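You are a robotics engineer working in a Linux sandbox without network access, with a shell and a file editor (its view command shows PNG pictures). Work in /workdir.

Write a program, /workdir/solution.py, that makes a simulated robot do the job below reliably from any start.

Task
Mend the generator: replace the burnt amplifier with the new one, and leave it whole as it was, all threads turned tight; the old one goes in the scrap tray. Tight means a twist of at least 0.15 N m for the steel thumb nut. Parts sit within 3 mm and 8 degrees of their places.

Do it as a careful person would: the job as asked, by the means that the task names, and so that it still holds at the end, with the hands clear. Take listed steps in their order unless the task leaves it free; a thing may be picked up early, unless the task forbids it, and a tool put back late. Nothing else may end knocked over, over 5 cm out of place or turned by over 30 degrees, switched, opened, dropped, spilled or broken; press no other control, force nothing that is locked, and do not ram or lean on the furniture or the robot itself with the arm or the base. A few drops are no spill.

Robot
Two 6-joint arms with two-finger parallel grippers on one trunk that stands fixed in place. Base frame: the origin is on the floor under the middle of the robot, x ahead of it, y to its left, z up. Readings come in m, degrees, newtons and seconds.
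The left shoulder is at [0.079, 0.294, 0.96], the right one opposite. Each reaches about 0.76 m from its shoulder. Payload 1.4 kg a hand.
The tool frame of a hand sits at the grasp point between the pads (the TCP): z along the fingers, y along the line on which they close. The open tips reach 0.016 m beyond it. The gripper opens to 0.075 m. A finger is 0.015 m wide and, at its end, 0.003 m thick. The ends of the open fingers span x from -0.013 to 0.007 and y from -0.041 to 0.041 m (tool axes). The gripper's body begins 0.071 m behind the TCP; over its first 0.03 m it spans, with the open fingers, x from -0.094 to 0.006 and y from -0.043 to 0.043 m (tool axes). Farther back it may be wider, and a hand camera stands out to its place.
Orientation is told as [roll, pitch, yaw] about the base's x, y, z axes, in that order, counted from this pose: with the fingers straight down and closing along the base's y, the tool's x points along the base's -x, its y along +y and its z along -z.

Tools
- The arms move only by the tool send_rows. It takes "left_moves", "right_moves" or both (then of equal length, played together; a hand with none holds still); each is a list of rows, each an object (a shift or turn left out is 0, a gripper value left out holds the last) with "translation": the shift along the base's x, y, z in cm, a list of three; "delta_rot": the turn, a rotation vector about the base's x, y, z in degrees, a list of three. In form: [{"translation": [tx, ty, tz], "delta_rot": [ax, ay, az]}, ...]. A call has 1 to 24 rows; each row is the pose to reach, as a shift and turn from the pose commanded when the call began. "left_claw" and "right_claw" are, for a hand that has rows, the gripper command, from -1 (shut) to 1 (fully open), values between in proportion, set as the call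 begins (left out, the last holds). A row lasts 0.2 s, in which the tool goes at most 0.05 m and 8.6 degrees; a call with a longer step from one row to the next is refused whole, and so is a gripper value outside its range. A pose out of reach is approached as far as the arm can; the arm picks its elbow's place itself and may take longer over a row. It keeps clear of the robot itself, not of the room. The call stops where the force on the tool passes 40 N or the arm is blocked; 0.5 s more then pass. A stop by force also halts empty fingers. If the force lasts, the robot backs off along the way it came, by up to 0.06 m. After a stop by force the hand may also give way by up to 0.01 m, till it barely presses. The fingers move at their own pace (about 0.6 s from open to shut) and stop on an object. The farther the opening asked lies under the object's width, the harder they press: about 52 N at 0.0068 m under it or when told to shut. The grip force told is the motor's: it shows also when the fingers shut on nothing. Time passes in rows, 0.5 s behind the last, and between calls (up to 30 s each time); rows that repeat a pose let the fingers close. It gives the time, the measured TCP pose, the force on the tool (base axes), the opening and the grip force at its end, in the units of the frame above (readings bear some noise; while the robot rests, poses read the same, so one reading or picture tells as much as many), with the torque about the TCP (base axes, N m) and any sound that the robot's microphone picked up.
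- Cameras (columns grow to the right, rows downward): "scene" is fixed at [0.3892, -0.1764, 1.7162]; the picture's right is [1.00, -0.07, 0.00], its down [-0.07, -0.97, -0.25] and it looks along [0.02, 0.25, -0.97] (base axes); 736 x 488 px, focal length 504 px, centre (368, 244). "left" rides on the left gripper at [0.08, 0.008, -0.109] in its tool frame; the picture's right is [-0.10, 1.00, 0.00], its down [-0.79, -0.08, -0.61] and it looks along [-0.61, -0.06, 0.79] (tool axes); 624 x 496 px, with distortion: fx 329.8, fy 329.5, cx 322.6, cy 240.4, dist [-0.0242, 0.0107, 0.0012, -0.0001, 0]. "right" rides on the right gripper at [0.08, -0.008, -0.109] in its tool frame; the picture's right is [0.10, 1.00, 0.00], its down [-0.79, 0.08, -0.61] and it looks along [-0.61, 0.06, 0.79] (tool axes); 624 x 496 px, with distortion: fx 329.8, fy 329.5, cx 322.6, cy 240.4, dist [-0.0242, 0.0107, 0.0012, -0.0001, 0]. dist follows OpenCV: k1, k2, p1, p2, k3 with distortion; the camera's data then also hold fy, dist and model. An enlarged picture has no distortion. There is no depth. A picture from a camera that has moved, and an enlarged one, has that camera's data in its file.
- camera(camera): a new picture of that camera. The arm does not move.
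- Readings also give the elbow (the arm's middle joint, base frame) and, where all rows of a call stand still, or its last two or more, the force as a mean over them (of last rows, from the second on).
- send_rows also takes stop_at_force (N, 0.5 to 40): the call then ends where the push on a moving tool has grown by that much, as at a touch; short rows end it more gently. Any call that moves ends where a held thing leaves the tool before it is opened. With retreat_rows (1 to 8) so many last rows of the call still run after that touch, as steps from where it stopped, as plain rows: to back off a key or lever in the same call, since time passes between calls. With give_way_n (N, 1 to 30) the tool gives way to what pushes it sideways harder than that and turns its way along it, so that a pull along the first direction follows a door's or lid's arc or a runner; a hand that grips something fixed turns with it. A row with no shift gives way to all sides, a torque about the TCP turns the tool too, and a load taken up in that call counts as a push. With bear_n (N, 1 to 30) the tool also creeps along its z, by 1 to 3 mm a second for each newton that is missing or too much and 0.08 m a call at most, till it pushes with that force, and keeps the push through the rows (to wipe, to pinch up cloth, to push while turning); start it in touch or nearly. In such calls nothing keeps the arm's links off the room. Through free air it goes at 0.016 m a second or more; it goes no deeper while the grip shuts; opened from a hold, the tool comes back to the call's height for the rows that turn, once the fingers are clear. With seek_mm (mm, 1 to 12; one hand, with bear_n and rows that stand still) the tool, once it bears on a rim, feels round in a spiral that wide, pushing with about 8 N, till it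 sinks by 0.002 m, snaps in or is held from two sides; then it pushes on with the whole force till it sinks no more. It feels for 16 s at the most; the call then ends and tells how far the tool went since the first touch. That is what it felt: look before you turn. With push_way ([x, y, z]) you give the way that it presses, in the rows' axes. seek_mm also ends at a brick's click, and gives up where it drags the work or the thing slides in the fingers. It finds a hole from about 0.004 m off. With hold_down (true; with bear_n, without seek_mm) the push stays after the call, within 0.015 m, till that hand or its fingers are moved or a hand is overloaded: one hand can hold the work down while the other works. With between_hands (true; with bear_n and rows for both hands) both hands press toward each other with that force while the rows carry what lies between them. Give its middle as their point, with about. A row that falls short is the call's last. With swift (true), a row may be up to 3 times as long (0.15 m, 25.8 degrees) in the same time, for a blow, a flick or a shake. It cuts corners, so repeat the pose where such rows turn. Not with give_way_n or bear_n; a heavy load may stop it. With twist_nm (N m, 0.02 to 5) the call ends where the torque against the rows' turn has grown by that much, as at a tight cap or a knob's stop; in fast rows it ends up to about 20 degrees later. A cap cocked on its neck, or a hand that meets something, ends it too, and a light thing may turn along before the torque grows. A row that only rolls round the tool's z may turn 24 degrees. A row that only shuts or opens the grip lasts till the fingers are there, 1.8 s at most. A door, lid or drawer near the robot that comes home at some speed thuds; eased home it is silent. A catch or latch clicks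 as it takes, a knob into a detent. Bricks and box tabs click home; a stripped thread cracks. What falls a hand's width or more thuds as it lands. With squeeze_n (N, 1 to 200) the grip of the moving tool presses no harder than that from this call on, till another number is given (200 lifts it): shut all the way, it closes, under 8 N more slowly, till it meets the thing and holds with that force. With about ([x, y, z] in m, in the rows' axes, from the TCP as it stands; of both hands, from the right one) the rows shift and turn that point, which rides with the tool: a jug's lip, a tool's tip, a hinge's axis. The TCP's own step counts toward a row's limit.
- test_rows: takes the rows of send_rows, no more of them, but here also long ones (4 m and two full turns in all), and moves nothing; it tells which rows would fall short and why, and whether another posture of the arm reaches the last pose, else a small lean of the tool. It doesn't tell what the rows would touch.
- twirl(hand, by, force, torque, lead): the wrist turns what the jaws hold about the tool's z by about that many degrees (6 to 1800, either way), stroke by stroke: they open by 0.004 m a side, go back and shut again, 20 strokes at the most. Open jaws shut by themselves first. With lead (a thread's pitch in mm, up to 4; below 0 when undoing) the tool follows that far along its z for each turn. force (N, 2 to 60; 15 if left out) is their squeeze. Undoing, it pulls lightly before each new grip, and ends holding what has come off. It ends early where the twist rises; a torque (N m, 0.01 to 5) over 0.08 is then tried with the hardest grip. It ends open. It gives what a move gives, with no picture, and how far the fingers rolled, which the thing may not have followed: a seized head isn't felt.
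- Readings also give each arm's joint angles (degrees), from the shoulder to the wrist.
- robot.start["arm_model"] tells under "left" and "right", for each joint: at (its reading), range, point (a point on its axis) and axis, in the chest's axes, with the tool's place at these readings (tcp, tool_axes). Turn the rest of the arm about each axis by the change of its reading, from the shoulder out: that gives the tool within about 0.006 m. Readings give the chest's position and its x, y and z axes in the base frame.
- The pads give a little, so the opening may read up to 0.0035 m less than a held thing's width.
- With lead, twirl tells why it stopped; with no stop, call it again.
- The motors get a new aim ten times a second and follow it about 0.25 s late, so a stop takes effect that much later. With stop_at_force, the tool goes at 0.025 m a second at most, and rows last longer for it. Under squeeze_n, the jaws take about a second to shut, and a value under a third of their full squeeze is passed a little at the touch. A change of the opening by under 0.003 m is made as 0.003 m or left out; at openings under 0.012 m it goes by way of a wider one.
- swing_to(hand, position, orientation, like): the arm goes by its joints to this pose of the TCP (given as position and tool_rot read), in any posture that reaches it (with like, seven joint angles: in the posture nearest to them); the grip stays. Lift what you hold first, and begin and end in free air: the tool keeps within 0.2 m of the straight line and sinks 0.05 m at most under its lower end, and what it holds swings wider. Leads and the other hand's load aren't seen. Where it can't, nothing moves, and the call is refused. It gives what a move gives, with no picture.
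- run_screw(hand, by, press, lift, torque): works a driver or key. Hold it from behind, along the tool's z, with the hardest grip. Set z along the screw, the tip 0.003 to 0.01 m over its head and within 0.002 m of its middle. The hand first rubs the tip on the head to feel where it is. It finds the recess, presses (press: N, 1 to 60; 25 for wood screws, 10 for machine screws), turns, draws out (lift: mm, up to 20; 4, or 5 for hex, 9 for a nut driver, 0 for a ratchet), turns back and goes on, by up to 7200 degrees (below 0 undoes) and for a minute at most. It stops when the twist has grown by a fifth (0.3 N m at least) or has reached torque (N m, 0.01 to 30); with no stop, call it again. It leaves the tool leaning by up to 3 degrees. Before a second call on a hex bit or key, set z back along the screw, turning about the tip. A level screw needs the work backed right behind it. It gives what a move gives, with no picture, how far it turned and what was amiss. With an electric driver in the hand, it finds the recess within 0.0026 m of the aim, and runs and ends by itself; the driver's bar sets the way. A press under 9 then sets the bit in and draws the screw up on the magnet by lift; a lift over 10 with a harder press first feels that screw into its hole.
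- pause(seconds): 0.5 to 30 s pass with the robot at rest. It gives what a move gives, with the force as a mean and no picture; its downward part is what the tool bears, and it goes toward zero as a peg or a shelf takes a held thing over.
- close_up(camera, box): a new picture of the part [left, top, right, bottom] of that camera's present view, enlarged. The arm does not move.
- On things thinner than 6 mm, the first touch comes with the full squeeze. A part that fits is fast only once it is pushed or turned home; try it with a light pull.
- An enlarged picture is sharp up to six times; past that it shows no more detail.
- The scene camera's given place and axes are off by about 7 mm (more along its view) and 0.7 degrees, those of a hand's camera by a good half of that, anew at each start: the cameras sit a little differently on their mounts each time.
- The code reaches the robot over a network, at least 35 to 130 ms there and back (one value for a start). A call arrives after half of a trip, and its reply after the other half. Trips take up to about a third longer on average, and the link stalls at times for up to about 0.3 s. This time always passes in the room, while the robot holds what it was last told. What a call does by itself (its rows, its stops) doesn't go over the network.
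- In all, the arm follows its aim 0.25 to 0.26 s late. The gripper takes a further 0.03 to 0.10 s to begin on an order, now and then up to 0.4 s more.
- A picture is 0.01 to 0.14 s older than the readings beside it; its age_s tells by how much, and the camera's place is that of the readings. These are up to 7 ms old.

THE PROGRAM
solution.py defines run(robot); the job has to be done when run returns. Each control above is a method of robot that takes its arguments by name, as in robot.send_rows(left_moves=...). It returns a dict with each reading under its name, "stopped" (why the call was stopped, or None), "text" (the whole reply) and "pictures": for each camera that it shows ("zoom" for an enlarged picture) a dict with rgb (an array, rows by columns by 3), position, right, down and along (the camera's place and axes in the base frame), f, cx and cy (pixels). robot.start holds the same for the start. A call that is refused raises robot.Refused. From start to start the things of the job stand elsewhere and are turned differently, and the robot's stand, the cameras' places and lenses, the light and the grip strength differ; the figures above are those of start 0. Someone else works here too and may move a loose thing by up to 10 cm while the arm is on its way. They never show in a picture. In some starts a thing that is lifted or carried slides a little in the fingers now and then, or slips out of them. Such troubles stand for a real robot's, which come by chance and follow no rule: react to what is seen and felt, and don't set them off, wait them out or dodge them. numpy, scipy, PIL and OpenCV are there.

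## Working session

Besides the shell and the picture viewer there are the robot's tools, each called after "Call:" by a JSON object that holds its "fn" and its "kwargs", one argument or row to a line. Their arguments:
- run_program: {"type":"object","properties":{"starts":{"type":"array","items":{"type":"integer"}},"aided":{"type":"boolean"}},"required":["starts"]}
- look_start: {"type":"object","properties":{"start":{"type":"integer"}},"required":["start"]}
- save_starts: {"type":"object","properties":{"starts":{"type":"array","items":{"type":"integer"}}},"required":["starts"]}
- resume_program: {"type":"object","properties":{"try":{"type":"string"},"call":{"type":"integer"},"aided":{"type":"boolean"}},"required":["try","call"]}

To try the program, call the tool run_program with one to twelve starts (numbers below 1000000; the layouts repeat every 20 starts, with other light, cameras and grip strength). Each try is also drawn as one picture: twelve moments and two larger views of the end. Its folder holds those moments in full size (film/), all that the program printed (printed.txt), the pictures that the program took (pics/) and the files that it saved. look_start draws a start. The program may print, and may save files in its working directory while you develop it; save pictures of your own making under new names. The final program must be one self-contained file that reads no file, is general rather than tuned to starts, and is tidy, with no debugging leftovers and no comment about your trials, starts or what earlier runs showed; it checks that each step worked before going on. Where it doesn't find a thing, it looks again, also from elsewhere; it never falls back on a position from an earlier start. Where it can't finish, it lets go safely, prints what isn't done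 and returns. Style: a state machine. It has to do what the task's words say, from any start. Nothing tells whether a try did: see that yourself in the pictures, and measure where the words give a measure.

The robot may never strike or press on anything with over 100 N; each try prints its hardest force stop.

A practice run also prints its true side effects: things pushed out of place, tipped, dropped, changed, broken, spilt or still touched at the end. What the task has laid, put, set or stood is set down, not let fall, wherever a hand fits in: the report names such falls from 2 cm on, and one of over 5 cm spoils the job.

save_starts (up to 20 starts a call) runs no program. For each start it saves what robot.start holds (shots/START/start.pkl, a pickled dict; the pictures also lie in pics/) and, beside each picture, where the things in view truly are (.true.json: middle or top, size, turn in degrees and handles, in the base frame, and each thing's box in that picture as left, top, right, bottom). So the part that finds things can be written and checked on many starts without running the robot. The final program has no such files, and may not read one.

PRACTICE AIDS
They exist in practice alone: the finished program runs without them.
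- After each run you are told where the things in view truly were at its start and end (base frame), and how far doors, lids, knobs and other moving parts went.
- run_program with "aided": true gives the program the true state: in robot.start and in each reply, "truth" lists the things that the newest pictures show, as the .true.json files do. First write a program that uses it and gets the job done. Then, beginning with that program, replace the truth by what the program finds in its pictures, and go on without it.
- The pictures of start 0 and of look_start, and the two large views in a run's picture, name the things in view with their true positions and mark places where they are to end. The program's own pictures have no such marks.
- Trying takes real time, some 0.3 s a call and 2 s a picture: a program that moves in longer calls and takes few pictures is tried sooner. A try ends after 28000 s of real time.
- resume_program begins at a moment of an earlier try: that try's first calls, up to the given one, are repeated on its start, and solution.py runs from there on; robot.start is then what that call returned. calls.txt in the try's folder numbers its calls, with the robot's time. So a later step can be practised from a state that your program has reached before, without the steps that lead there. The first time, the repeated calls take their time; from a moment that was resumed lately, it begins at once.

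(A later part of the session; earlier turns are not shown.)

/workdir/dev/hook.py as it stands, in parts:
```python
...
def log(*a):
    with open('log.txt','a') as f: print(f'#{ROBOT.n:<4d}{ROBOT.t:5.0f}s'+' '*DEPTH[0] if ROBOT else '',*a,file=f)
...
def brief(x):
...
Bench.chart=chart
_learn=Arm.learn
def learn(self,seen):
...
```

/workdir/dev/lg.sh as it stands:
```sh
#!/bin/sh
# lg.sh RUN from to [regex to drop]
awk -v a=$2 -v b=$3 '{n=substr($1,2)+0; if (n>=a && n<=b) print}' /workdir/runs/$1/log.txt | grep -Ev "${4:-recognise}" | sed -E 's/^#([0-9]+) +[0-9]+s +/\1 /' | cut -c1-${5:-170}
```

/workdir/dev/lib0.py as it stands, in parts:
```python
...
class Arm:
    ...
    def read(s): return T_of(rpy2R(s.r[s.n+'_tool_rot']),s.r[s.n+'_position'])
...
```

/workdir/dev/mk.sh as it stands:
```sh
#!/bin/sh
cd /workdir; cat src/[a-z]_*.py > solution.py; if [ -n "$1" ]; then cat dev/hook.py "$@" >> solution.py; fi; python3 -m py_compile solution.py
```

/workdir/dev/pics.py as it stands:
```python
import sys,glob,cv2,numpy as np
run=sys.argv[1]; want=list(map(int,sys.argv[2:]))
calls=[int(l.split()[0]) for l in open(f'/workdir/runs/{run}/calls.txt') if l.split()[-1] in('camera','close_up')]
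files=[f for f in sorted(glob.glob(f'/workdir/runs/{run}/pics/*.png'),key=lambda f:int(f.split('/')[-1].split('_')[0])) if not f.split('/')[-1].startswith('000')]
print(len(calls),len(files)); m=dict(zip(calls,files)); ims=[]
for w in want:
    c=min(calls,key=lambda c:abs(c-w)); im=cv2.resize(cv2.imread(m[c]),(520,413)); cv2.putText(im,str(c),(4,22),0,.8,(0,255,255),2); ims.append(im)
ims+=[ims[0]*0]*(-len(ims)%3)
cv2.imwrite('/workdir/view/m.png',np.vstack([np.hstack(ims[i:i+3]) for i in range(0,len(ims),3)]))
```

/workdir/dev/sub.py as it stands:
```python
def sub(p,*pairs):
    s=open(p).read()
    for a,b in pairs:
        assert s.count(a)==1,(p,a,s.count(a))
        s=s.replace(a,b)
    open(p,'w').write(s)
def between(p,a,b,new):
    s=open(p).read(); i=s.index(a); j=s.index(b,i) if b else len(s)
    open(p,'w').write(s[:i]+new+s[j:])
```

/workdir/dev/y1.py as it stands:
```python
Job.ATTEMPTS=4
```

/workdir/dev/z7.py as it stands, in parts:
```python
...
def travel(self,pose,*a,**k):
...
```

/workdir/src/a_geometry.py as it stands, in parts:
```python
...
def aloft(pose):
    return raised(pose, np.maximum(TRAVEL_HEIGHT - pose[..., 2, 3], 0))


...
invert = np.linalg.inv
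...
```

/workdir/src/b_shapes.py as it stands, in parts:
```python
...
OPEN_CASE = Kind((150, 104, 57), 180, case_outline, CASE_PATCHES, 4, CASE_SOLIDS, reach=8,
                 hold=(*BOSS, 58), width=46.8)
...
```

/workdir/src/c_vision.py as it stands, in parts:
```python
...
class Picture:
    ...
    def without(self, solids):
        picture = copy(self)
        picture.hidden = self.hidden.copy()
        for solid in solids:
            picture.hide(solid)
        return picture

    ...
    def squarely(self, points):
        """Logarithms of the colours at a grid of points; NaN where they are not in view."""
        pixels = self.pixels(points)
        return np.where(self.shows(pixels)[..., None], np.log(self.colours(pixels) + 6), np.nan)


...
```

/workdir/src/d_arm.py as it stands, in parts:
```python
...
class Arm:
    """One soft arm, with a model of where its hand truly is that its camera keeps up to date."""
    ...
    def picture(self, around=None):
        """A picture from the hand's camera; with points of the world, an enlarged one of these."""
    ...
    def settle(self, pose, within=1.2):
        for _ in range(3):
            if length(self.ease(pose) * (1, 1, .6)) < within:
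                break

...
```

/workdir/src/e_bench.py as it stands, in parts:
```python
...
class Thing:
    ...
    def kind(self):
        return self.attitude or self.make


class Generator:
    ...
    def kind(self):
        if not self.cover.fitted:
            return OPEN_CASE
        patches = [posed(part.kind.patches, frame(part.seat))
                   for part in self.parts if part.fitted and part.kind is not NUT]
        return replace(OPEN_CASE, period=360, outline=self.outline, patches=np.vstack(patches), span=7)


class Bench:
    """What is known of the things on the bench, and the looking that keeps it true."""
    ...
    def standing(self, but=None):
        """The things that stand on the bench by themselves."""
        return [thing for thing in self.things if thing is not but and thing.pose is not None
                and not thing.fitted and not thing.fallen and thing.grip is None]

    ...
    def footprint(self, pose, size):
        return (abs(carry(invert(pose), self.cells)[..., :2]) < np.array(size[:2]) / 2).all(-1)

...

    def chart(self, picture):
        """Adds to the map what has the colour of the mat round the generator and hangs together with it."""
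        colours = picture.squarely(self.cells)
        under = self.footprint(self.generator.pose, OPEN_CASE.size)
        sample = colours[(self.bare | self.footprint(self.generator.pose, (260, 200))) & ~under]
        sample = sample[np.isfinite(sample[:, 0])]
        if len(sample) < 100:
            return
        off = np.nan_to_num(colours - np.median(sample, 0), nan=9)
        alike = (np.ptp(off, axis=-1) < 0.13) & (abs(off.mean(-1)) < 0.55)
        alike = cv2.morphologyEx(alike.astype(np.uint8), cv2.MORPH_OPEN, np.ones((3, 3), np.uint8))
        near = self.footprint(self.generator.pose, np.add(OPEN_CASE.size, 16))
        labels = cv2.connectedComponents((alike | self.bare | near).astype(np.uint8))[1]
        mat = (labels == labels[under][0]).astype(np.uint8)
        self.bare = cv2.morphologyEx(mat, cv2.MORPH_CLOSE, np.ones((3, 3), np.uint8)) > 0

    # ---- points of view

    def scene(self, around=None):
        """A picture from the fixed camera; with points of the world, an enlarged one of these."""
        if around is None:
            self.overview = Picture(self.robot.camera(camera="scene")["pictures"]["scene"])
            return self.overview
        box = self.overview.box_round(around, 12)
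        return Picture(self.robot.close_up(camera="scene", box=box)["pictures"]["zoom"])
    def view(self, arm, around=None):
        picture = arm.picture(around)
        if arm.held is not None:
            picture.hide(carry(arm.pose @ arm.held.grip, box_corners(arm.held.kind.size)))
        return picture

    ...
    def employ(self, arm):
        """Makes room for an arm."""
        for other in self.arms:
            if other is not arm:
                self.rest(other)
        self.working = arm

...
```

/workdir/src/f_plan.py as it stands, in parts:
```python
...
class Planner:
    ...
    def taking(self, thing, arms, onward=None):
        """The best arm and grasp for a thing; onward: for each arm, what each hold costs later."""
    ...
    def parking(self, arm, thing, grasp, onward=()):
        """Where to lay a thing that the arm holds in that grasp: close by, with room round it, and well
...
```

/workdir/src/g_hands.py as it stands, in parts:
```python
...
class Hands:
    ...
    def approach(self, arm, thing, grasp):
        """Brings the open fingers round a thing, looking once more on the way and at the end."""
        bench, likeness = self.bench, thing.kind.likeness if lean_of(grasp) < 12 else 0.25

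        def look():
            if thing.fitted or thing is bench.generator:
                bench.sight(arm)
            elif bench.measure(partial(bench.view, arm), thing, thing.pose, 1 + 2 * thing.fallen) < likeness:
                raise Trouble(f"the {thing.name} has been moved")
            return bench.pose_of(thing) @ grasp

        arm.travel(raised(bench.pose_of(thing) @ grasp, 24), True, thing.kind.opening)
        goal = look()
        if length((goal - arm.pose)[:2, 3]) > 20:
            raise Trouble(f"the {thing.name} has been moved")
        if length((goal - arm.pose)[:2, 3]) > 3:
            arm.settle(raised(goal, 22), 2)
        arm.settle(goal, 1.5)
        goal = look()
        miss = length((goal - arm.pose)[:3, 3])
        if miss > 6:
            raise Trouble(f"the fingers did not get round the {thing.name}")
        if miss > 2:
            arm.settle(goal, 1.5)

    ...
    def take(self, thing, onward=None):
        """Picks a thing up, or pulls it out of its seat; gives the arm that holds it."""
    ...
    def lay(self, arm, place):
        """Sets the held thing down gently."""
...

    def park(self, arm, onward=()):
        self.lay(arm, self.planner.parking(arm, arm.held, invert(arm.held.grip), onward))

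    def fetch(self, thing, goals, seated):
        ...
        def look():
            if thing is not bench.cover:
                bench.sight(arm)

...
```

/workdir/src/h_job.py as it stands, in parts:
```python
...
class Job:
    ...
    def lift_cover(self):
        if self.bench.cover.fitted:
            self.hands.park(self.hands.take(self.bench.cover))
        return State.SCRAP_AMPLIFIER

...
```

```bash
cd /workdir; grep -h -E "LIFT miss" runs/043_*/log.txt | cut -c1-150 | sed -E 's/ +/ /g'; grep -h "PULL " runs/043_*/log.txt | sed -E 's/.*PULL//' | tr '\n' ';' | sed -E 's/ +/ /g'; echo; dev/lg.sh 043_start90 95 175 'regard|taking|recog' 170 | grep -B12 -A8 "in the way"; echo; dev/lg.sh 043_start98 85 130 'regard|recog' 170
```

```text
#110 252s ease: LIFT miss[-2.5 1.6 -4. ] hand[-54.9 27.8 72.8] y140 l1 F[ 0.2 -0.1 0.2] Mz0.04 op23.9 part[ 3.2 -0.5 15.2] tilt[-0.3 0.8] y139
#164 392s ease: LIFT miss[-3.6 2.9 -6.3] hand[67.5 30. 81.7] y132 l2 F[-1.1 1.1 -1.4] Mz0.06 op23.8 part[10.9 1.2 23. ] tilt[-2.1 -0.1] y131.6
#124 276s ease: LIFT miss[-4.2 4.8 -4.4] hand[-51.8 27.1 73.8] y127 l1 F[-1. 0.4 -0.8] Mz0.00 op23.7 part[ 6.8 -1.5 14.9] tilt[-1.2 0.8] y127
#178 415s ease: LIFT miss[-5.8 6.2 -8.8] hand[70.9 28.3 84.5] y123 l3 F[ 0. 0.5 -0.9] Mz0.02 op23.7 part[14.7 -1. 25.6] tilt[-3.1 0.4] y123.3
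#113 253s ease: LIFT miss[-4. 2.1 -4. ] hand[-53.7 28.9 72.5] y151 l1 F[-0.1 -0.8 -0.4] Mz0.00 op23.8 part[ 5.4 0.4 14.7] tilt[-1.1 0.2] y150
#166 389s ease: LIFT miss[-0.1 0.8 5. ] hand[57.4 27. 63.6] y63 l1 F[ 0.8 0.2 -5.5] Mz0.02 op23.5 part[-1.2 -1.6 5.6] tilt[1. 0.3] y63.0
#173 407s ease: LIFT miss[-0.6 0.1 5.2] hand[58.4 28.9 63.8] y78 l1 F[ 3.4 -0.8 -5.8] Mz0.01 op23.8 part[0.6 1.9 5.5] tilt[-0.2 -1.1] y78.0
#178 420s ease: LIFT miss[ 0.3 -0.3 5.2] hand[58. 28.2 65.7] y-75 l1 F[ 3.1 -1.7 -3.2] Mz0.00 op23.8 part[0.2 0.6 6. ] tilt[-0.8 -0.5] y-74.9
#183 432s ease: LIFT miss[-1.4 1.2 -5.7] hand[59.4 28.1 75.8] y141 l1 F[-0.8 -0.3 -1. ] Mz-0.01 op23.8 part[ 2.7 -0.5 16.6] tilt[-1.4 -0.1] y141.2
#99 225s ease: LIFT miss[-4.2 3.5 -4.8] hand[-52.6 27.2 73.6] y135 l1 F[-1.3 1.1 -0.4] Mz0.05 op23.6 part[ 6.7 -2.1 15.2] tilt[-0.4 0.3] y135
#152 365s ease: LIFT miss[-4.7 3.4 -7.5] hand[64.3 28.4 79.8] y128 l1 F[ 0.4 -1.1 -0.6] Mz0.02 op24.0 part[ 6.8 0.2 19.1] tilt[-1.2 0.4] y128.2
#110 244s ease: LIFT miss[-6.1 2.4 -5.6] hand[-52. 29.9 74.8] y145 l1 F[1.6 0.3 0.3] Mz0.02 op23.8 part[ 6.9 1.4 16.1] tilt[-1. 0.4] y144.8
#165 384s ease: LIFT miss[-6. 4.1 -8.3] hand[68.9 30.8 83.9] y136 l2 F[ 0.2 -1. -0.3] Mz0.00 op23.8 part[12.2 2.4 24.7] tilt[-2.4 -0.2] y135.7
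#98 212s ease: LIFT miss[-1.4 1.2 -2.9] hand[-56.7 28.1 72. ] y137 l1 F[ 1. -0.2 -0.4] Mz0.01 op23.7 part[ 1.5 -0. 13.3] tilt[-0.4 0.5] y137
#150 344s ease: LIFT miss[-1.3 2.2 -3.7] hand[60.7 27.1 72. ] y129 l1 F[-0.5 0.6 -1.2] Mz-0.03 op24.1 part[ 2.8 -1.1 14.2] tilt[-0.5 0.8] y129.0
#101 221s ease: LIFT miss[-3.4 3.2 -3.4] hand[-53.4 27.9 72.9] y139 l1 F[-0.9 1.1 -0.6] Mz0.00 op23.8 part[ 5.5 -0.7 13.9] tilt[-0.8 0.2] y139
#154 359s ease: LIFT miss[-3. 2.2 -4.9] hand[61.9 27.6 73.5] y131 l1 F[ 0.7 0.2 -1. ] Mz0.01 op23.8 part[ 4. -0.4 15.2] tilt[-0.8 0.5] y130.5
#98 216s ease: LIFT miss[-4.9 3.4 -4.2] hand[-52.1 28.9 72.8] y135 l1 F[ 0.1 0.1 -0.9] Mz0.00 op23.8 part[ 6.2 0.6 14.9] tilt[-0.9 0.6] y134
 [-0.8 -0.1 7.2] F[ 0.8 0.1 -1.7]; [-0.9 0.9 11.1] F[-0.3 0.4 -0.4]; [-0.9 0.2 0.6] F[-0.5 1. -6.6]; [ 1. -0.5 6.8] F[ 0. 0.6 -2.1]; [ 2.6 -2. 12.9] F[-0.4 -0.7 -1.9]; [ 0.3 -0.1 1.8] F[-2.5 -2.9 -7.8]; [-0.3 0.1 7.6] F[-0.6 -0.1 -1.2]; [-0.4 0.8 1.6] F[-0.5 -0.3 3.8]; [-0.3 1.1 0.9] F[-0.6 0.8 -6.6]; [-0.8 -0.2 1.2] F[-1.8 1.7 -7.8]; [ 1.9 -0.6 11.2] F[-0.4 0.4 -1.2]; [-0.7 0.2 1.3] F[-3.7 2.2 -6.8]; [ 0.8 -0.7 9.4] F[ 1.6 -0.6 -0.2]; [ 2.5 -1.4 12.1] F[-0.2 0.2 -1.2]; [-0.5 0.1 1.6] F[-0.8 -0.1 -7.4]; [-1.3 0.4 2.5] F[ 1.8 1. -2.8]; [-0.5 1.2 3.6] F[ 0.7 -0.8 -2.9]; [-0.3 1.3 0.6] F[-1.1 0.1 -6.4]; [-1. 0.2 0.6] F[-0.3 0.1 -6.4]; [0.1 1. 6.6] F[ 0.3 0.1 -1.4]; [-0.6 0.5 0.7] F[-0.4 0.8 -7.9]; [-0.6 0.4 1.5] F[-2.5 0.8 -6.4]; [ 1.4 -0.4 9.8] F[-0.7 0.1 -1.4];

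97 stroke: 236 False rise4.9 hand[-58.   27.8  62.6] y134 l1 F[ 2.5 -0.4  0.6] Mz-0.07 op23.8
98 ease: LIFT miss[-4.9  3.4 -4.2] hand[-52.1  28.9  72.8] y135 l1 F[ 0.1  0.1 -0.9] Mz0.00 op23.8 part[ 6.2  0.6 14.9] tilt[-0.9  0.6] y134.7
98 pull_out L
100 lay L G[-109  -72    0]y30l0
101 !! stopped in row 21 (left hand): the held thing left the tool; the commanded pose is now the measured one
101 PRINT Trouble in 'undo the nuts': the left arm stopped: stopped in row 21 (left hand): the held thing left the tool; the commanded pose is now the measured one.
101 ===== UNDO_NUTS
102 free left nut fallen True fitted False G[-104  -72    0]y31l0
102 rescue left nut
102 seek left nut
105 SPOT left nut 160 True 180 [-72.1 -64.8   8.7] l35 TRUTH []
105 taking: left yaw-135 lean35
105 take left nut .
105 taking: left yaw-135 lean35
105 taking: left yaw-135 lean35
108 measure: left nut True m=0.83 s=0.61 G[-72.2 -65.    7.3  34.7   4.   40.1] d[-0.2 -0.  -1.4]
110 measure: left nut True m=0.89 s=0.38 G[-70.3 -59.8  12.5  34.6   3.4  39.9] d[5.  2.3 5.2]
110 PRINT Trouble in 'undo the nuts': the fingers did not get round the left nut.
110 ===== UNDO_NUTS
110 rescue left nut
110 seek left nut
114 SPOT left nut 160 True 180 [-70.7 -63.2   9.2] l35 TRUTH []
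114 taking: left yaw15 lean14
114 take left nut .
114 taking: left yaw-150 lean35
114 taking: left yaw-150 lean35
117 measure: left nut True m=0.78 s=0.58 G[-72.2 -63.9   8.4  35.3   1.8  46.1] d[-1.6  0.6 -0.8]
119 measure: left nut True m=0.80 s=0.38 G[-69.2 -59.1  13.3  36.2   1.2  45.9] d[5.5 1.3 4.9]
119 PRINT Trouble in 'undo the nuts': the fingers did not get round the left nut.
119 ===== UNDO_NUTS
119 rescue left nut
119 seek left nut
123 SPOT left nut 160 True 180 [-71.  -63.1   9.5] l35 TRUTH []
123 taking: left yaw15 lean14
123 take left nut .
123 taking: left yaw-150 lean35
123 taking: left yaw-150 lean35
126 measure: left nut True m=0.86 s=0.57 G[-72.5 -64.    7.1  35.3   1.2  48.8] d[-1.7  0.4 -2.4]
128 measure: left nut True m=0.86 s=0.38 G[-75.8 -69.3   1.4  35.3   1.1  48.8] d[-6.  -1.5 -5.7]
128 PRINT Trouble in 'undo the nuts': the fingers did not get round the left nut.
130 PRINT Not done: undo the nuts; lift off the cover; lay the burnt amplifier in the scrap tray; plug in the new amplifier; put the cover on; turn the nuts on tight; pus
130 ===== END
```

```bash
cd /workdir && dev/lg.sh 043_start100 175 330 'regard|recog|sight' 150
```

```text
180 shut_on: hand[ 0.  14.2 57.9] y15 l0 F[-1.   0.   0.5] Mz0.03 op47.2 part[-0.4  1.   0.1] tilt[0.  0.4] y0.2
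180 pull_out L
181 lay L G[-148   63    0]y60l0
186 ===== SCRAP_AMPLIFIER
187 inspect R scrap tray
190 measure: scrap tray True m=1.00 s=1.00 G[285.7 -30.1  -0.5  -0.2   0.   71.4] d[ 2.3 -2.3 -0.5]
190 take burnt amplifier .
190 taking: left yaw-0 lean0
191 taking: left yaw-0 lean0
197 shut_on: hand[-0.2 16.  41. ] y-0 l0 F[-0.1  0.5 -0.2] Mz0.02 op23.0 part[0.  0.1 0.1] tilt[-0.1 -0.1] y-0.0
197 pull_out L
198 go: PULL [-0.9  0.2  0.6] F[-0.5  1.  -6.6]
199 !! heard: pop
199 lay L G[108 -86   0]y0l0
204 take burnt amplifier .
204 taking: right yaw-0 lean0
205 inspect R burnt amplifier
208 measure: burnt amplifier True m=0.84 s=1.00 G[108.7 -86.4  -0.7   0.   -0.1   1. ] d[ 1.6 -0.2 -0.7]
208 taking: right yaw-0 lean0
211 measure: burnt amplifier False m=0.05 s=1.00 G[121.6 -86.3  -3.4   0.    0.    4.5] d[ 9.1 -9.1 -2.7]
211 PRINT Trouble in 'lay the burnt amplifier in the scrap tray': the burnt amplifier has been moved.
211 ===== SCRAP_AMPLIFIER
211 inspect R scrap tray
214 measure: scrap tray True m=1.00 s=1.00 G[287.4 -30.7  -0.6  -0.1  -0.   71.2] d[ 2.9 -6.1 -0.6]
216 measure: burnt amplifier False m=0.10 s=1.00 G[270.2   7.3   4.5   0.   -0.1  70. ] d[-0.1  1.1  0.5]
217 measure: burnt amplifier False m=0.10 s=1.00 G[325.5  -8.    4.8   0.2  -0.2  71.7] d[2.8 2.7 0.8]
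218 measure: burnt amplifier False m=0.05 s=1.00 G[299.5 -70.4   3.7   0.   -0.   71.2] d[-3.7 -1.  -0.3]
219 measure: burnt amplifier False m=0.14 s=1.00 G[253.4 -40.2   3.8   0.   -0.   71.1] d[-1.9 -1.9 -0.2]
220 measure: burnt amplifier False m=0.08 s=1.00 G[260.5 -11.4   2.1   0.   -0.1  69.4] d[ 9.1  9.  -1.9]
220 take burnt amplifier .
220 taking: right yaw180 lean0
220 inspect R burnt amplifier
223 measure: burnt amplifier False m=0.17 s=1.00 G[255.  -63.9  -3.8   0.   -0.1 -20.4] d[ 4.7 -4.7 -3.8]
224 measure: burnt amplifier False m=0.31 s=1.00 G[ 26.8 -85.6   6.4  -0.1  -0.1 -18.2] d[ 2.  -2.4  6.4]
225 measure: burnt amplifier False m=0.34 s=1.00 G[ 22.7 -82.6   6.7  -0.1  -0.2 -89.5] d[-4.  -9.8  6.7]
226 measure: burnt amplifier False m=0.09 s=1.00 G[244.5 -63.3   1.9  -0.1   0.  -27.3] d[ 3.2 -9.1  1.9]
227 measure: burnt amplifier False m=0.18 s=0.98 G[ 31.6 -79.6   2.5  -0.   -0.1  77. ] d[-6.3  3.6  2.5]
230 measure: burnt amplifier False m=0.32 s=1.00 G[ 30.7 -81.    4.8   0.1   0.1 -12.9] d[ 2.7 -3.8  4.8]
231 measure: burnt amplifier False m=0.20 s=1.00 G[ 37.7 -76.9   2.1   0.1  -0.1  90.8] d[-3.6 -2.5  2.1]
232 measure: burnt amplifier False m=0.15 s=1.00 G[213.1 -28.1   1.7  -0.    0.3   0.6] d[1.3 0.8 1.7]
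233 measure: burnt amplifier False m=0.18 s=1.00 G[191.7 -28.2   1.3   0.   -0.4   0.4] d[-3.   2.   1.3]
234 measure: burnt amplifier False m=0.26 s=1.00 G[ 19.9 -77.1   1.6  -0.2  -0.5 -89.6] d[-5.5 -7.5  1.6]
234 PRINT Trouble in 'lay the burnt amplifier in the scrap tray': the burnt amplifier was not where it had been.
234 ===== SCRAP_AMPLIFIER
234 rescue burnt amplifier
234 seek burnt amplifier
242 SPOT burnt amplifier 160 False  TRUTH []
250 SPOT burnt amplifier 160 True 0 [ 21.5 -78.8   0.3] l1 TRUTH []
250 RESCUED burnt amplifier
250 inspect R scrap tray
253 measure: scrap tray True m=1.00 s=1.00 G[287.1 -30.6  -0.7  -0.2   0.   71.1] d[ 2.  -4.2 -0.7]
255 measure: burnt amplifier False m=0.11 s=1.00 G[270.7  11.2   3.8  -0.   -0.   71.3] d[ 3.2  3.2 -0.2]
256 measure: burnt amplifier False m=0.10 s=1.00 G[326.2  -5.7   2.1   0.1  -0.1  72.8] d[ 5.2  3.6 -1.9]
257 measure: burnt amplifier False m=0.14 s=1.00 G[253.  -40.    3.5   0.   -0.   71.1] d[-1.8 -1.7 -0.5]
258 measure: burnt amplifier False m=0.05 s=1.00 G[300.7 -73.6  -1.8  -0.    0.   71.3] d[-5.9 -2.  -5.8]
259 measure: burnt amplifier False m=0.08 s=1.00 G[258.5 -17.1   5.    0.1  -0.1  70.5] d[3.7 6.1 1. ]
259 take burnt amplifier .
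259 taking: right yaw180 lean7
259 inspect R burnt amplifier
262 measure: burnt amplifier False m=0.51 s=1.00 G[ 22.  -78.1   0.3   0.3  -0.2 179.2] d[4.4 3.6 0.3]
263 measure: burnt amplifier False m=0.15 s=1.00 G[  25.2  -76.2    0.3   -0.1   -0.1 -145.8] d[-6.1  6.4  0.3]
264 measure: burnt amplifier False m=0.12 s=1.00 G[ 27.5 -80.9  -1.6  -0.1  -0.1 137.2] d[ 2.9 11.9 -1.6]
265 measure: burnt amplifier False m=0.27 s=1.00 G[ 29.  -76.8   2.8  -0.3   0.1  90.3] d[ -0.6 -10.9   2.8]
266 measure: burnt amplifier False m=0.19 s=1.00 G[ 15.2 -69.9  -2.6  -0.3   0.1 119.1] d[ 7.  -1.7 -2.6]
269 measure: burnt amplifier False m=0.43 s=1.00 G[  22.3  -83.1    1.3    0.1    0.1 -179.8] d[-0.8 -1.8  1.3]
270 measure: burnt amplifier False m=0.29 s=1.00 G[ 17.6 -69.9   6.5   0.1   0.1  90.4] d[-5.4  0.3  6.5]
271 measure: burnt amplifier False m=0.18 s=1.00 G[ 29.3 -72.8   1.4   0.1  -0.2  90.6] d[-4.4  2.3  1.4]
272 measure: burnt amplifier False m=0.48 s=1.00 G[  22.2  -82.     0.7   -0.1    0.  -179.7] d[ 0.2 13.2  0.7]
273 measure: burnt amplifier False m=0.20 s=1.00 G[  7.9 -72.7  -0.2   0.   -0.1 -89.4] d[-1.9 -0.2 -0.2]
273 PRINT Trouble in 'lay the burnt amplifier in the scrap tray': the burnt amplifier was not where it had been.
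273 ===== SCRAP_AMPLIFIER
273 rescue burnt amplifier
273 seek burnt amplifier
278 SPOT burnt amplifier 160 True 0 [ 23.  -77.4   0.2] l0 TRUTH []
278 taking: left yaw180 lean7
278 take burnt amplifier
278 taking: left yaw180 lean7
278 taking: left yaw180 lean7
280 measure: burnt amplifier True m=0.94 s=1.00 G[ 22.6 -76.6  -0.5  -0.8  -0.1 179.3] d[ 0.3  0.8 -0.7]
282 measure: burnt amplifier True m=0.84 s=1.00 G[ 22.  -75.5  -0.2   0.1  -1.8 179.8] d[0.4 1.2 0.3]
283 shut_on: hand[ 23.3 -78.1  28.2] y-1 l7 F[ 0.7 -1.8 -1. ] Mz0.01 op23.4
283 lay L G[ 18 -87   0]y-180l0
288 seek burnt amplifier
292 SPOT burnt amplifier 160 True 0 [ 19.4 -87.6   0.1] l0 TRUTH []
292 RESCUED burnt amplifier
293 inspect R scrap tray
296 measure: scrap tray True m=1.00 s=1.00 G[286.1 -30.2  -0.8  -0.2  -0.   71.3] d[ 1.7 -3.5 -0.8]
298 measure: burnt amplifier False m=0.11 s=1.00 G[269.9  15.4  -0.2   0.   -0.1  71.6] d[ 6.2  5.6 -4.2]
299 measure: burnt amplifier False m=0.10 s=1.00 G[324.8  -5.9   3.   -0.1   0.2  71.9] d[ 4.4  3.3 -1. ]
300 measure: burnt amplifier False m=0.14 s=1.00 G[252.  -39.6   3.5   0.   -0.   71.4] d[-1.8 -1.7 -0.5]
301 measure: burnt amplifier False m=0.07 s=1.00 G[259.7 -15.8   7.2  -0.   -0.   75.7] d[3.7 4.1 3.2]
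302 measure: burnt amplifier False m=0.04 s=1.00 G[291.9 -76.1   9.4   0.   -0.   58.8] d[-12.5  -0.7   5.4]
302 take burnt amplifier .
302 taking: right yaw-0 lean0
302 inspect R burnt amplifier
305 measure: burnt amplifier True m=0.88 s=1.00 G[ 18.8 -87.3  -0.1  -0.   -0.1 179.2] d[-0.2  0.7 -0.1]
305 taking: right yaw-0 lean0
308 measure: burnt amplifier True m=0.94 s=1.00 G[ 19.3 -85.7   1.   -0.2   0.3 179.2] d[1.5 0.7 1.1]
311 measure: burnt amplifier True m=0.94 s=1.00 G[ 20.2 -85.9   0.8  -0.2   0.6 179.2] d[ 0.5 -0.7 -0.2]
312 shut_on: hand[ 19.4 -86.3  27.7] y179 l0 F[-0.2 -0.4  0.8] Mz0.02 op23.0
312 lay R G[286 -30   4]y-49l0
318 inspect R scrap tray
321 measure: scrap tray True m=1.00 s=1.00 G[284.4 -29.1   0.4  -0.1  -0.1  71.5] d[ 1.8 -2.6  0.4]
323 measure: burnt amplifier True m=0.81 s=1.00 G[286.6 -33.1   3.9  -0.8  -0.  131.1] d[ 1.   2.4 -0.1]
323 ===== FIT_AMPLIFIER
```

```bash
cd /workdir && dev/lg.sh 043_start90 160 180 'taking|recog' 170; dev/lg.sh 043_start92 160 184 'regard|taking' 150; python3 dev/pics.py 043_start90 $(dev/lg.sh 043_start90 0 999 | grep "in the way" | awk '{print $1-1, $1+2}')
```

```text
177 stroke: 232 False rise4.9 hand[62.4 28.5 69.6] y123 l1 F[ 3.1 -2.   2.4] Mz-0.02 op23.7
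178 ease: LIFT miss[-5.8  6.2 -8.8] hand[70.9 28.3 84.5] y123 l3 F[ 0.   0.5 -0.9] Mz0.02 op23.7 part[14.7 -1.  25.6] tilt[-3.1  0.4] y123.3
178 pull_out L
180 lay L G[ 21 149   0]y0l0
164 shut_on: hand[ 1.3 13.7 58.9] y15 l0 F[-1.7  0.4  0.1] Mz-0.03 op47.2 part[0.  0.3 0.2] tilt[-0.1  0.2] y0.0
164 pull_out L
165 lay L G[-145   74    0]y60l0
170 ===== SCRAP_AMPLIFIER
171 inspect R scrap tray
174 measure: scrap tray True m=1.00 s=1.00 G[257.4 -32.4  -0.7  -0.1  -0.   70.6] d[ 0.1 -6.4 -0.7]
174 take burnt amplifier .
181 shut_on: hand[ 0.9 16.  40.4] y-0 l0 F[-0.9  1.1  1.2] Mz-0.03 op23.2 part[0.4 0.  0.4] tilt[-0.2  0.1] y-0.0
181 pull_out L
182 go: PULL [-0.7  0.2  1.3] F[-3.7  2.2 -6.8]
183 !! heard: pop
183 lay L G[ -4 -90   0]y0l0
65 65
```

View /workdir/view/m.png

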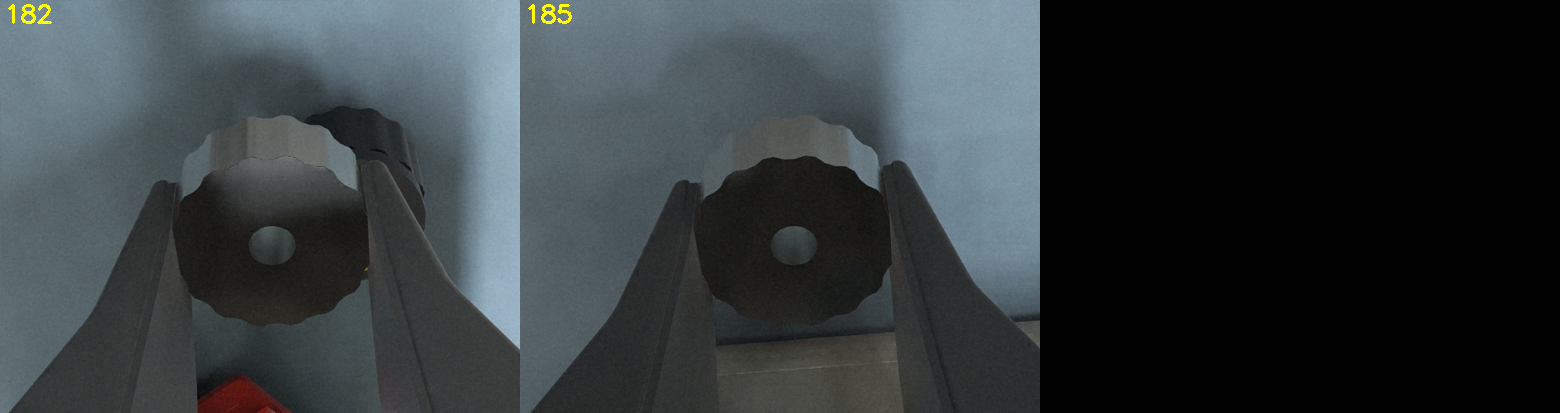

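```bash
cd /workdir && dev/lg.sh 043_start90 55 185 'taking|recog|regard|sight' 100 | grep -E "lay|unscrew|take"; python3 dev/pics.py 043_start90 70 82 100 135 160 175; dev/lg.sh 043_start91 160 184 'regard|taking' 150 | head -3; grep -l "y63 l1" runs/043*/log.txt
```

```text
61 lay L G[-12  92   0]y0l0
66 take volume knob
74 lay L G[56 93  0]y60l0
79 unscrew left nut
126 lay L G[113  -9   0]y90l0
131 ===== unscrew right nut
131 unscrew right nut
180 lay L G[ 21 149   0]y0l0
183 lay L G[-124  -22    0]y0l0
65 65
165 !! stopped in row 11 (left hand): the torque grew by the amount asked; the commanded pose is now the measured one
165 stroke: 232 True rise4.7 hand[56.8 27.5 62.7] y64 l1 F[-6.   1.7 -2.6] Mz0.04 op23.8
166 ease: LIFT miss[-0.1  0.8  5. ] hand[57.4 27.  63.6] y63 l1 F[ 0.8  0.2 -5.5] Mz0.02 op23.5 part[-1.2 -1.6  5.6] tilt[1.  0.3] y63.0
runs/043_start91/log.txt
```

View /workdir/view/m.png

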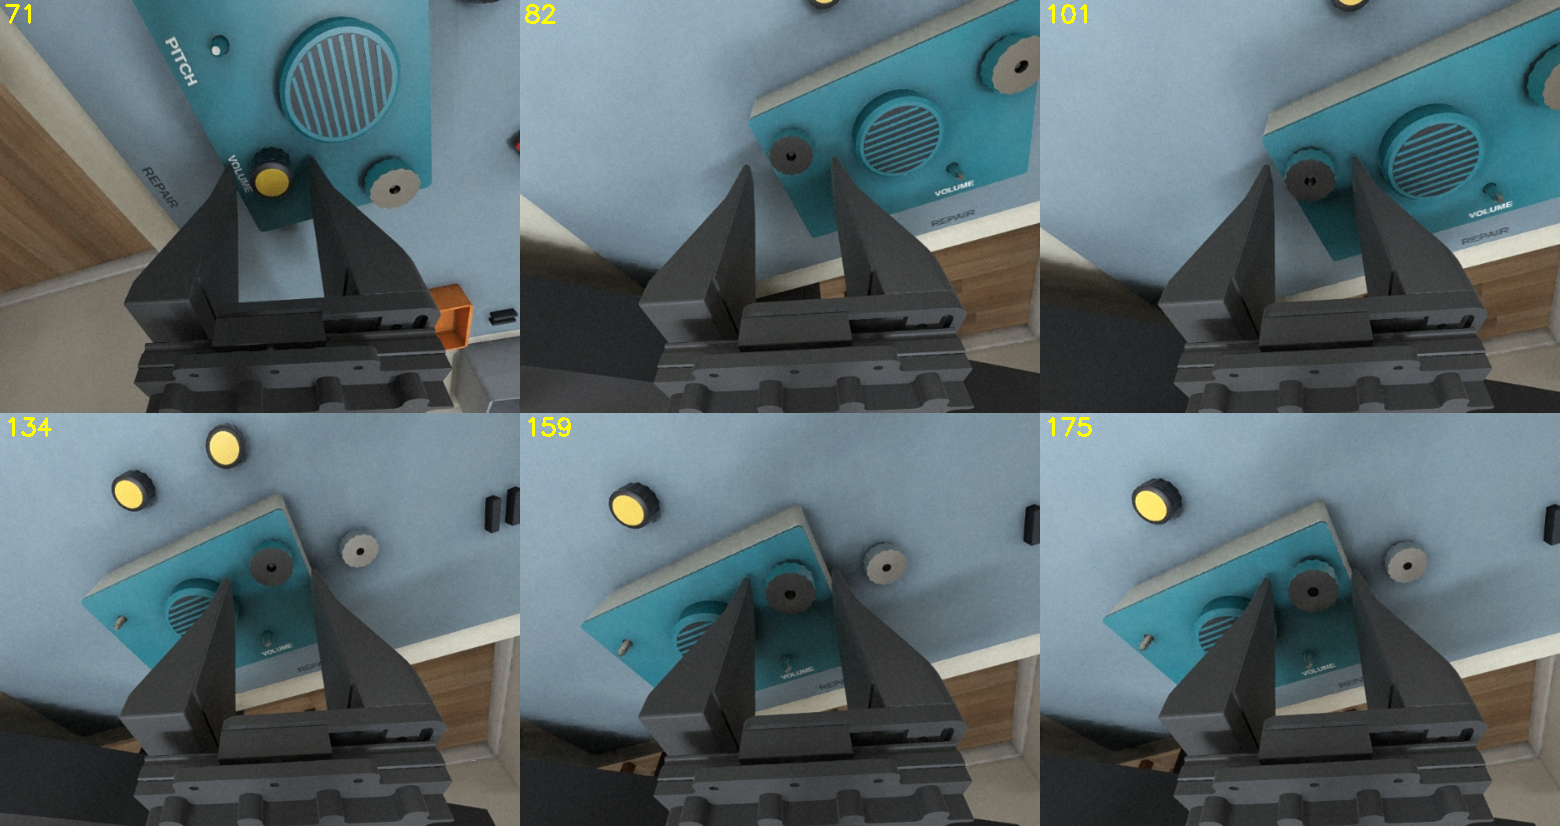

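```bash
cd /workdir && cat src/c_vision.py
```

```text
# ------------------------------------------------------------------------------------ vision

class Picture:
    """A picture, the pose of its camera and the pixels that the hand hides."""

    def __init__(self, data):
        self.image = cv2.GaussianBlur(np.asarray(data["rgb"], np.float32), (0, 0), 0.7)
        self.size = np.array(self.image.shape[1::-1])
        self.focal = np.array([data["f"], data.get("fy", data["f"])])
        self.centre = np.array([data["cx"], data["cy"]]) - 0.5
        self.distortion = data.get("dist", np.zeros(5))
        self.pose = frame(1000 * np.array(data["position"]) - MAT_LEVEL * UP,
                          square_axes([data["right"], data["down"], data["along"]]))
        self.hidden = np.zeros(self.image.shape[:2], np.uint8)

    def pixels(self, points):
        """Where points of the world lie in the picture."""
        local = (points - self.pose[:3, 3]) @ self.pose[:3, :3]
        x, y = np.moveaxis(local[..., :2] / np.maximum(local[..., 2:], 1), -1, 0)
        k1, k2, p1, p2, k3 = self.distortion
        r2 = np.minimum(x * x + y * y, 2.5)
        scale = 1 + r2 * (k1 + r2 * (k2 + r2 * k3))
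        bent = np.stack([x * scale + 2 * p1 * x * y + p2 * (r2 + 2 * x * x),
                         y * scale + p1 * (r2 + 2 * y * y) + 2 * p2 * x * y], -1)
        return np.clip(bent * self.focal + self.centre, -2e4, 2e4)

    def box_round(self, points, margin):
        """The part of the picture, in its own proportions, that holds the points."""
        pixels = self.pixels(points)
        low, high = pixels.min(0) - margin, pixels.max(0) + margin
        half = self.size / 2 * np.clip(((high - low) / self.size).max(), 1 / 6, 1)
        middle = np.clip((low + high) / 2, half, self.size - half)
        return [int(round(v)) for v in (*(middle - half), *(middle + half))]

    def hide(self, solid):
        hull = cv2.convexHull(np.round(self.pixels(solid)).astype(np.int32))
        cv2.fillConvexPoly(self.hidden, hull, 1)
        cv2.polylines(self.hidden, [hull], True, 1, 5)

    def without(self, solids):
        picture = copy(self)
        picture.hidden = self.hidden.copy()
        for solid in solids:
            picture.hide(solid)
        return picture

    def shows(self, pixels):
        inside = ((pixels > 3) & (pixels < self.size - 4)).all(-1)
        column, row = np.moveaxis(np.clip(np.round(pixels).astype(int), 0, self.size - 1), -1, 0)
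        return inside & (self.hidden[row, column] == 0)

    def colours(self, pixels):
        x, y = np.moveaxis(pixels.astype(np.float32), -1, 0)
        return cv2.remap(self.image, x, y, cv2.INTER_LINEAR, borderMode=cv2.BORDER_REPLICATE)

    def squarely(self, points):
        """Logarithms of the colours at a grid of points; NaN where they are not in view."""
        pixels = self.pixels(points)
        return np.where(self.shows(pixels)[..., None], np.log(self.colours(pixels) + 6), np.nan)


def grid(cells, step):
    """Level points round the origin, indexed by y and x."""
    offsets = np.arange(-cells, cells + 1) * float(step)
    return np.stack([*np.meshgrid(offsets, offsets), np.zeros((len(offsets),) * 2)], -1)


def search(picture, kind, around, radius, yaws, handicap=lambda places: 0):
    """Slides and turns a shape in the plane of a pose; yields scores and their poses, the best first."""
    patches, span, step = kind.patches, kind.span, kind.span / 2
    cells = int(radius / step)
    border = int((length(patches[:, :2], axis=1).max() + span) / step) + 2
    planes = {z: picture.squarely(carry(around, grid(cells + border, step) + z * UP)) for z in set(patches[:, 2])}
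    layers = {key: planes[key[0]] @ np.float32(key[1:]) if any(key[1:]) else planes[key[0]]
              for key in {(row[2], *row[9:]) for row in patches}}
    places = grid(cells, step)
    best, best_yaw = np.full(places.shape[:2], -np.inf), np.zeros(places.shape[:2])
    for yaw in yaws if kind.period else (0,):
        sides = [np.round((patches[:, :3] + s * span * patches[:, 3:6]) @ turn(yaw * UP).T / step)
                 .astype(int)[:, :2] + border for s in (-1, 1)]
        total = np.zeros(places.shape[:2], np.float32)
        for row, *spots in zip(patches, *sides, np.roll(sides[1], 1, 0)):
            inner, outer, beside = (layers[(row[2], *row[9:])][y:y + len(places), x:x + len(places)] for x, y in spots)
            contrast = inner - outer
            if not row[9:].any():
                contrast = length(contrast, axis=2) - length(outer - beside, axis=2)
            total += np.nan_to_num(np.tanh(2.5 * contrast), copy=False)
        best_yaw[total > best], best = yaw, np.maximum(best, total)
    scores = best / len(patches) - handicap(carry(around, places))
    while True:
        cell = np.unravel_index(scores.argmax(), scores.shape)
        yield scores[cell], around @ level(places[cell], best_yaw[cell])
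        scores[length(places - places[cell], axis=-1) < kind.size[1] / 2] = -np.inf


def project_edges(picture, pose, edges):
    """For each edge of a shape: its pixel, and the directions along it and outwards across it."""
    pixels, ahead, outside = (picture.pixels(carry(pose, edges[:, :3] + 0.1 * way))
                              for way in (0, edges[:, 6:9], edges[:, 3:6]))
    along = (ahead - pixels) / (length(ahead - pixels, axis=1, keepdims=True) + 1e-9)
    across = along[:, ::-1] * (1, -1)
    return pixels, along, across * np.sign((across * (outside - pixels)).sum(1, keepdims=True))


def slide(picture, kind, pose):
    """Slides a shape across the view, whichever way it lies; gives the best score and the pose for it."""
    edges, span = kind.sketch(carry(invert(pose), [picture.pose[:3, 3]])[0])
    pixels, _, across = project_edges(picture, pose, edges)
    scale = picture.focal[0] / carry(invert(picture.pose), [pose[:3, 3]])[0, 2]
    shifts = grid(11, span).reshape(-1, 3)
    inner, outer = (picture.colours(pixels[:, None] + scale * (shifts[:, :2] + s * span * across[:, None])) + 6
                    for s in (-1, 1))
    fall = np.log(inner / outer)
    contrast = np.where(edges[:, 9:].any(1)[:, None], (fall * edges[:, None, 9:]).sum(2), length(fall, axis=2))
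    scores = np.tanh(2.5 * contrast).mean(0)
    return scores.max(), frame(picture.pose[:3, :3] @ shifts[scores.argmax()]) @ pose


def trace_edges(picture, pose, edges, reach):
    """For each edge of a shape: the best match across it, that direction, and whether one was found."""
    pixels, along, across = project_edges(picture, pose, edges)
    offsets = np.arange(-reach - 2, reach + 2.01, 0.5)
    samples = pixels[:, None] + offsets[:, None] * across[:, None]
    profile = sum(picture.colours(samples + side * along[:, None]) for side in (-1.5, 0, 1.5)) / 3
    fall, offsets = profile[:, :-4] - profile[:, 4:], offsets[2:-2]
    strength = np.where(edges[:, 9:].any(1)[:, None], (fall * edges[:, None, 9:]).sum(2),
                        length(fall, axis=2) / 1.7)
    peak = (strength >= np.roll(strength, 1, 1)) & (strength > np.roll(strength, -1, 1))
    merit = (peak * strength * np.exp(-0.5 * (offsets / reach) ** 2))[:, 2:-2]
    best, each = merit.argmax(1) + 2, np.arange(len(edges))
    before, top, after = (strength[each, best + k] for k in (-2, 0, 2))
    offset = offsets[best] + np.clip(0.5 * (before - after) / np.minimum(before - 2 * top + after, -1e-6), -1, 1)
    matches = pixels + offset[:, None] * across
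    return matches, across, (merit.max(1) > 4) & picture.shows(matches)


@dataclass
class Fit:
    pose: np.ndarray
    matched: float          # share of the edges in view that lie on an edge of the picture
    seen: float             # share of the edges that are in view
    pinned: float           # share that matches in the direction in which the edges hold it least

    @property
    def good(self):
        return self.matched > 0.55 and self.seen > 0.25

    @property
    def merit(self):
        return self.matched * self.seen ** 0.3

    @property
    def certainty(self):
        """Stricter than the merit: a few parallel lines, which many things have, count for little."""
        return (self.matched + min(self.matched, self.pinned)) / 2 * self.seen ** 0.4


def fit(picture, outline, guess, reach, doubt, rough=0.25):
    """Fits a shape to the picture's edges.

    reach: how far (mm) its edges may lie from the guess. doubt: how far each of the three shifts
    and three turns, in the shape's own axes, is expected to be off.
    """
    scale = picture.focal[0] / length(picture.pose[:3, 3] - guess[:3, 3])
    grain = max(1.0, rough * scale)
    prior = np.diag(1 / np.square(np.array(doubt, float)))
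    change, pose = np.zeros(6), guess
    trials = np.vstack([np.zeros(6), 1e-3 * np.eye(6)])
    for span in np.geomspace(max(reach * scale, 2 * grain), 2 * grain, 6):
        edges = outline(carry(invert(pose), picture.pose[None, :3, 3])[0])
        matches, across, found = trace_edges(picture, pose, edges, span)
        for sharpness in (2, 3, 4, 5):
            pixels = picture.pixels(carry(guess @ nudge(change + trials), edges[:, :3]))
            misses = ((pixels - matches) * across).sum(2)
            slopes = (misses[1:] - misses[0]) / 1e-3
            weights = found / (1 + (misses[0] / max(0.6 * grain, span / sharpness)) ** 2) ** 2 / grain ** 2
            change = change - np.linalg.solve((slopes * weights) @ slopes.T + prior,
                                              slopes @ (weights * misses[0]) + prior @ change)
        pose = guess @ nudge(change)
    in_view = picture.shows(pixels[0])
    hits = found & in_view & (abs(misses[0]) < grain)
    firmness = [np.linalg.eigvalsh(across[some].T @ across[some])[0] for some in (hits, in_view)]
    return Fit(pose, hits.sum() / max(in_view.sum(), 1), in_view.mean(), firmness[0] / max(firmness[1], 1))
```

```bash
cd /workdir && python3 - <<'E'
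exec(open('dev/sub.py').read())
between('src/e_bench.py','    def chart(','    # ---- points of view','''    def tint(self, picture):
        """For each cell, how its colour differs from that of the mat; NaN where the picture does not tell."""
        colours = picture.squarely(self.cells)
        mat = self.bare | self.footprint(self.generator.pose, (260, 200))
        sample = colours[mat & ~self.footprint(self.generator.pose, OPEN_CASE.size) & np.isfinite(colours[..., 0])]
        return colours - (np.median(sample, 0) if len(sample) > 100 else np.nan)

    def chart(self, picture):
        """Adds to the map what has the colour of the mat round the generator and hangs together with it."""
        tint = self.tint(picture)
        alike = smoothed((np.ptp(tint, axis=-1) < 0.13) & (abs(tint.mean(-1)) < 0.55), cv2.MORPH_OPEN)
        near = self.footprint(self.generator.pose, np.add(OPEN_CASE.size, 16))
        labels = cv2.connectedComponents((alike | self.bare | near).astype(np.uint8))[1]
        self.bare = smoothed(labels == labels[near][0], cv2.MORPH_CLOSE)

    def vacant(self, arm, place, size):
        """Looks whether a place is still bare, and strikes from the map what has been put there or near it."""
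        tint = self.tint(self.view(arm).without(map(self.box_of, self.standing())))
        foreign = smoothed(np.ptp(tint, axis=-1) > 0.22, cv2.MORPH_OPEN) & self.bare
        self.bare &= ~(foreign & self.footprint(place, np.add(size, 90)))
        return not (foreign & self.footprint(place, np.add(size, 30))).any()

''')
sub('src/c_vision.py',('def search(picture','''def smoothed(marks, operation):
    return cv2.morphologyEx(marks.astype(np.uint8), operation, np.ones((3, 3), np.uint8)) > 0


def search(picture'''))
sub('src/g_hands.py',
('''    def park(self, arm, onward=()):
        self.lay(arm, self.planner.parking(arm, arm.held, invert(arm.held.grip), onward))
''','''    def clear_place(self, arm, thing, grasp, onward=()):
        """A place on the mat for a thing, checked from above: something may have been put there meanwhile."""
        for _ in range(3):
            place = self.planner.parking(arm, thing, grasp, onward)
            arm.travel(aloft(place @ grasp))
            if self.bench.vacant(arm, place, thing.kind.size):
                break
        return place

    def park(self, arm, onward=()):
        self.lay(arm, self.clear_place(arm, arm.held, invert(arm.held.grip), onward))
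'''),
('''looking once more on the way and at the end."""''','''looking once more on the way and, if it stands, at the end."""'''),
('''        arm.settle(goal, 1.5)
        goal = look()
''','''        arm.settle(goal, 1.5)
        if not thing.fallen:
            goal = look()
'''))
sub('src/h_job.py',('''        if self.bench.cover.fitted:
            self.hands.park(self.hands.take(self.bench.cover))
''','''        hands, cover = self.hands, self.bench.cover
        if cover.fitted:
            arm, hold, _ = hands.planner.taking(cover, self.bench.arms)
            self.bench.employ(arm)
            hands.clear_place(arm, cover, hold)         # once it is held, the cover hides its place
            hands.park(hands.take(cover))
'''))
s=open('dev/hook.py').read()
s=s.replace("_learn=Arm.learn","""_vacant=Bench.vacant
def vacant(self,arm,place,size):
    n=self.bare.sum(); r=_vacant(self,arm,place,size)
    if not r or n>self.bare.sum(): log('vacant',r,brief(place),'struck',n-self.bare.sum())
    return r
Bench.vacant=vacant
_learn=Arm.learn""")
open('dev/hook.py','w').write(s)
E
awk 'length>120' src/*.py; dev/mk.sh dev/y1.py; sed -i 's/ATTEMPTS=4/ATTEMPTS=6/' dev/y1.py; dev/mk.sh dev/y1.py
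```

```text
(no output)
```

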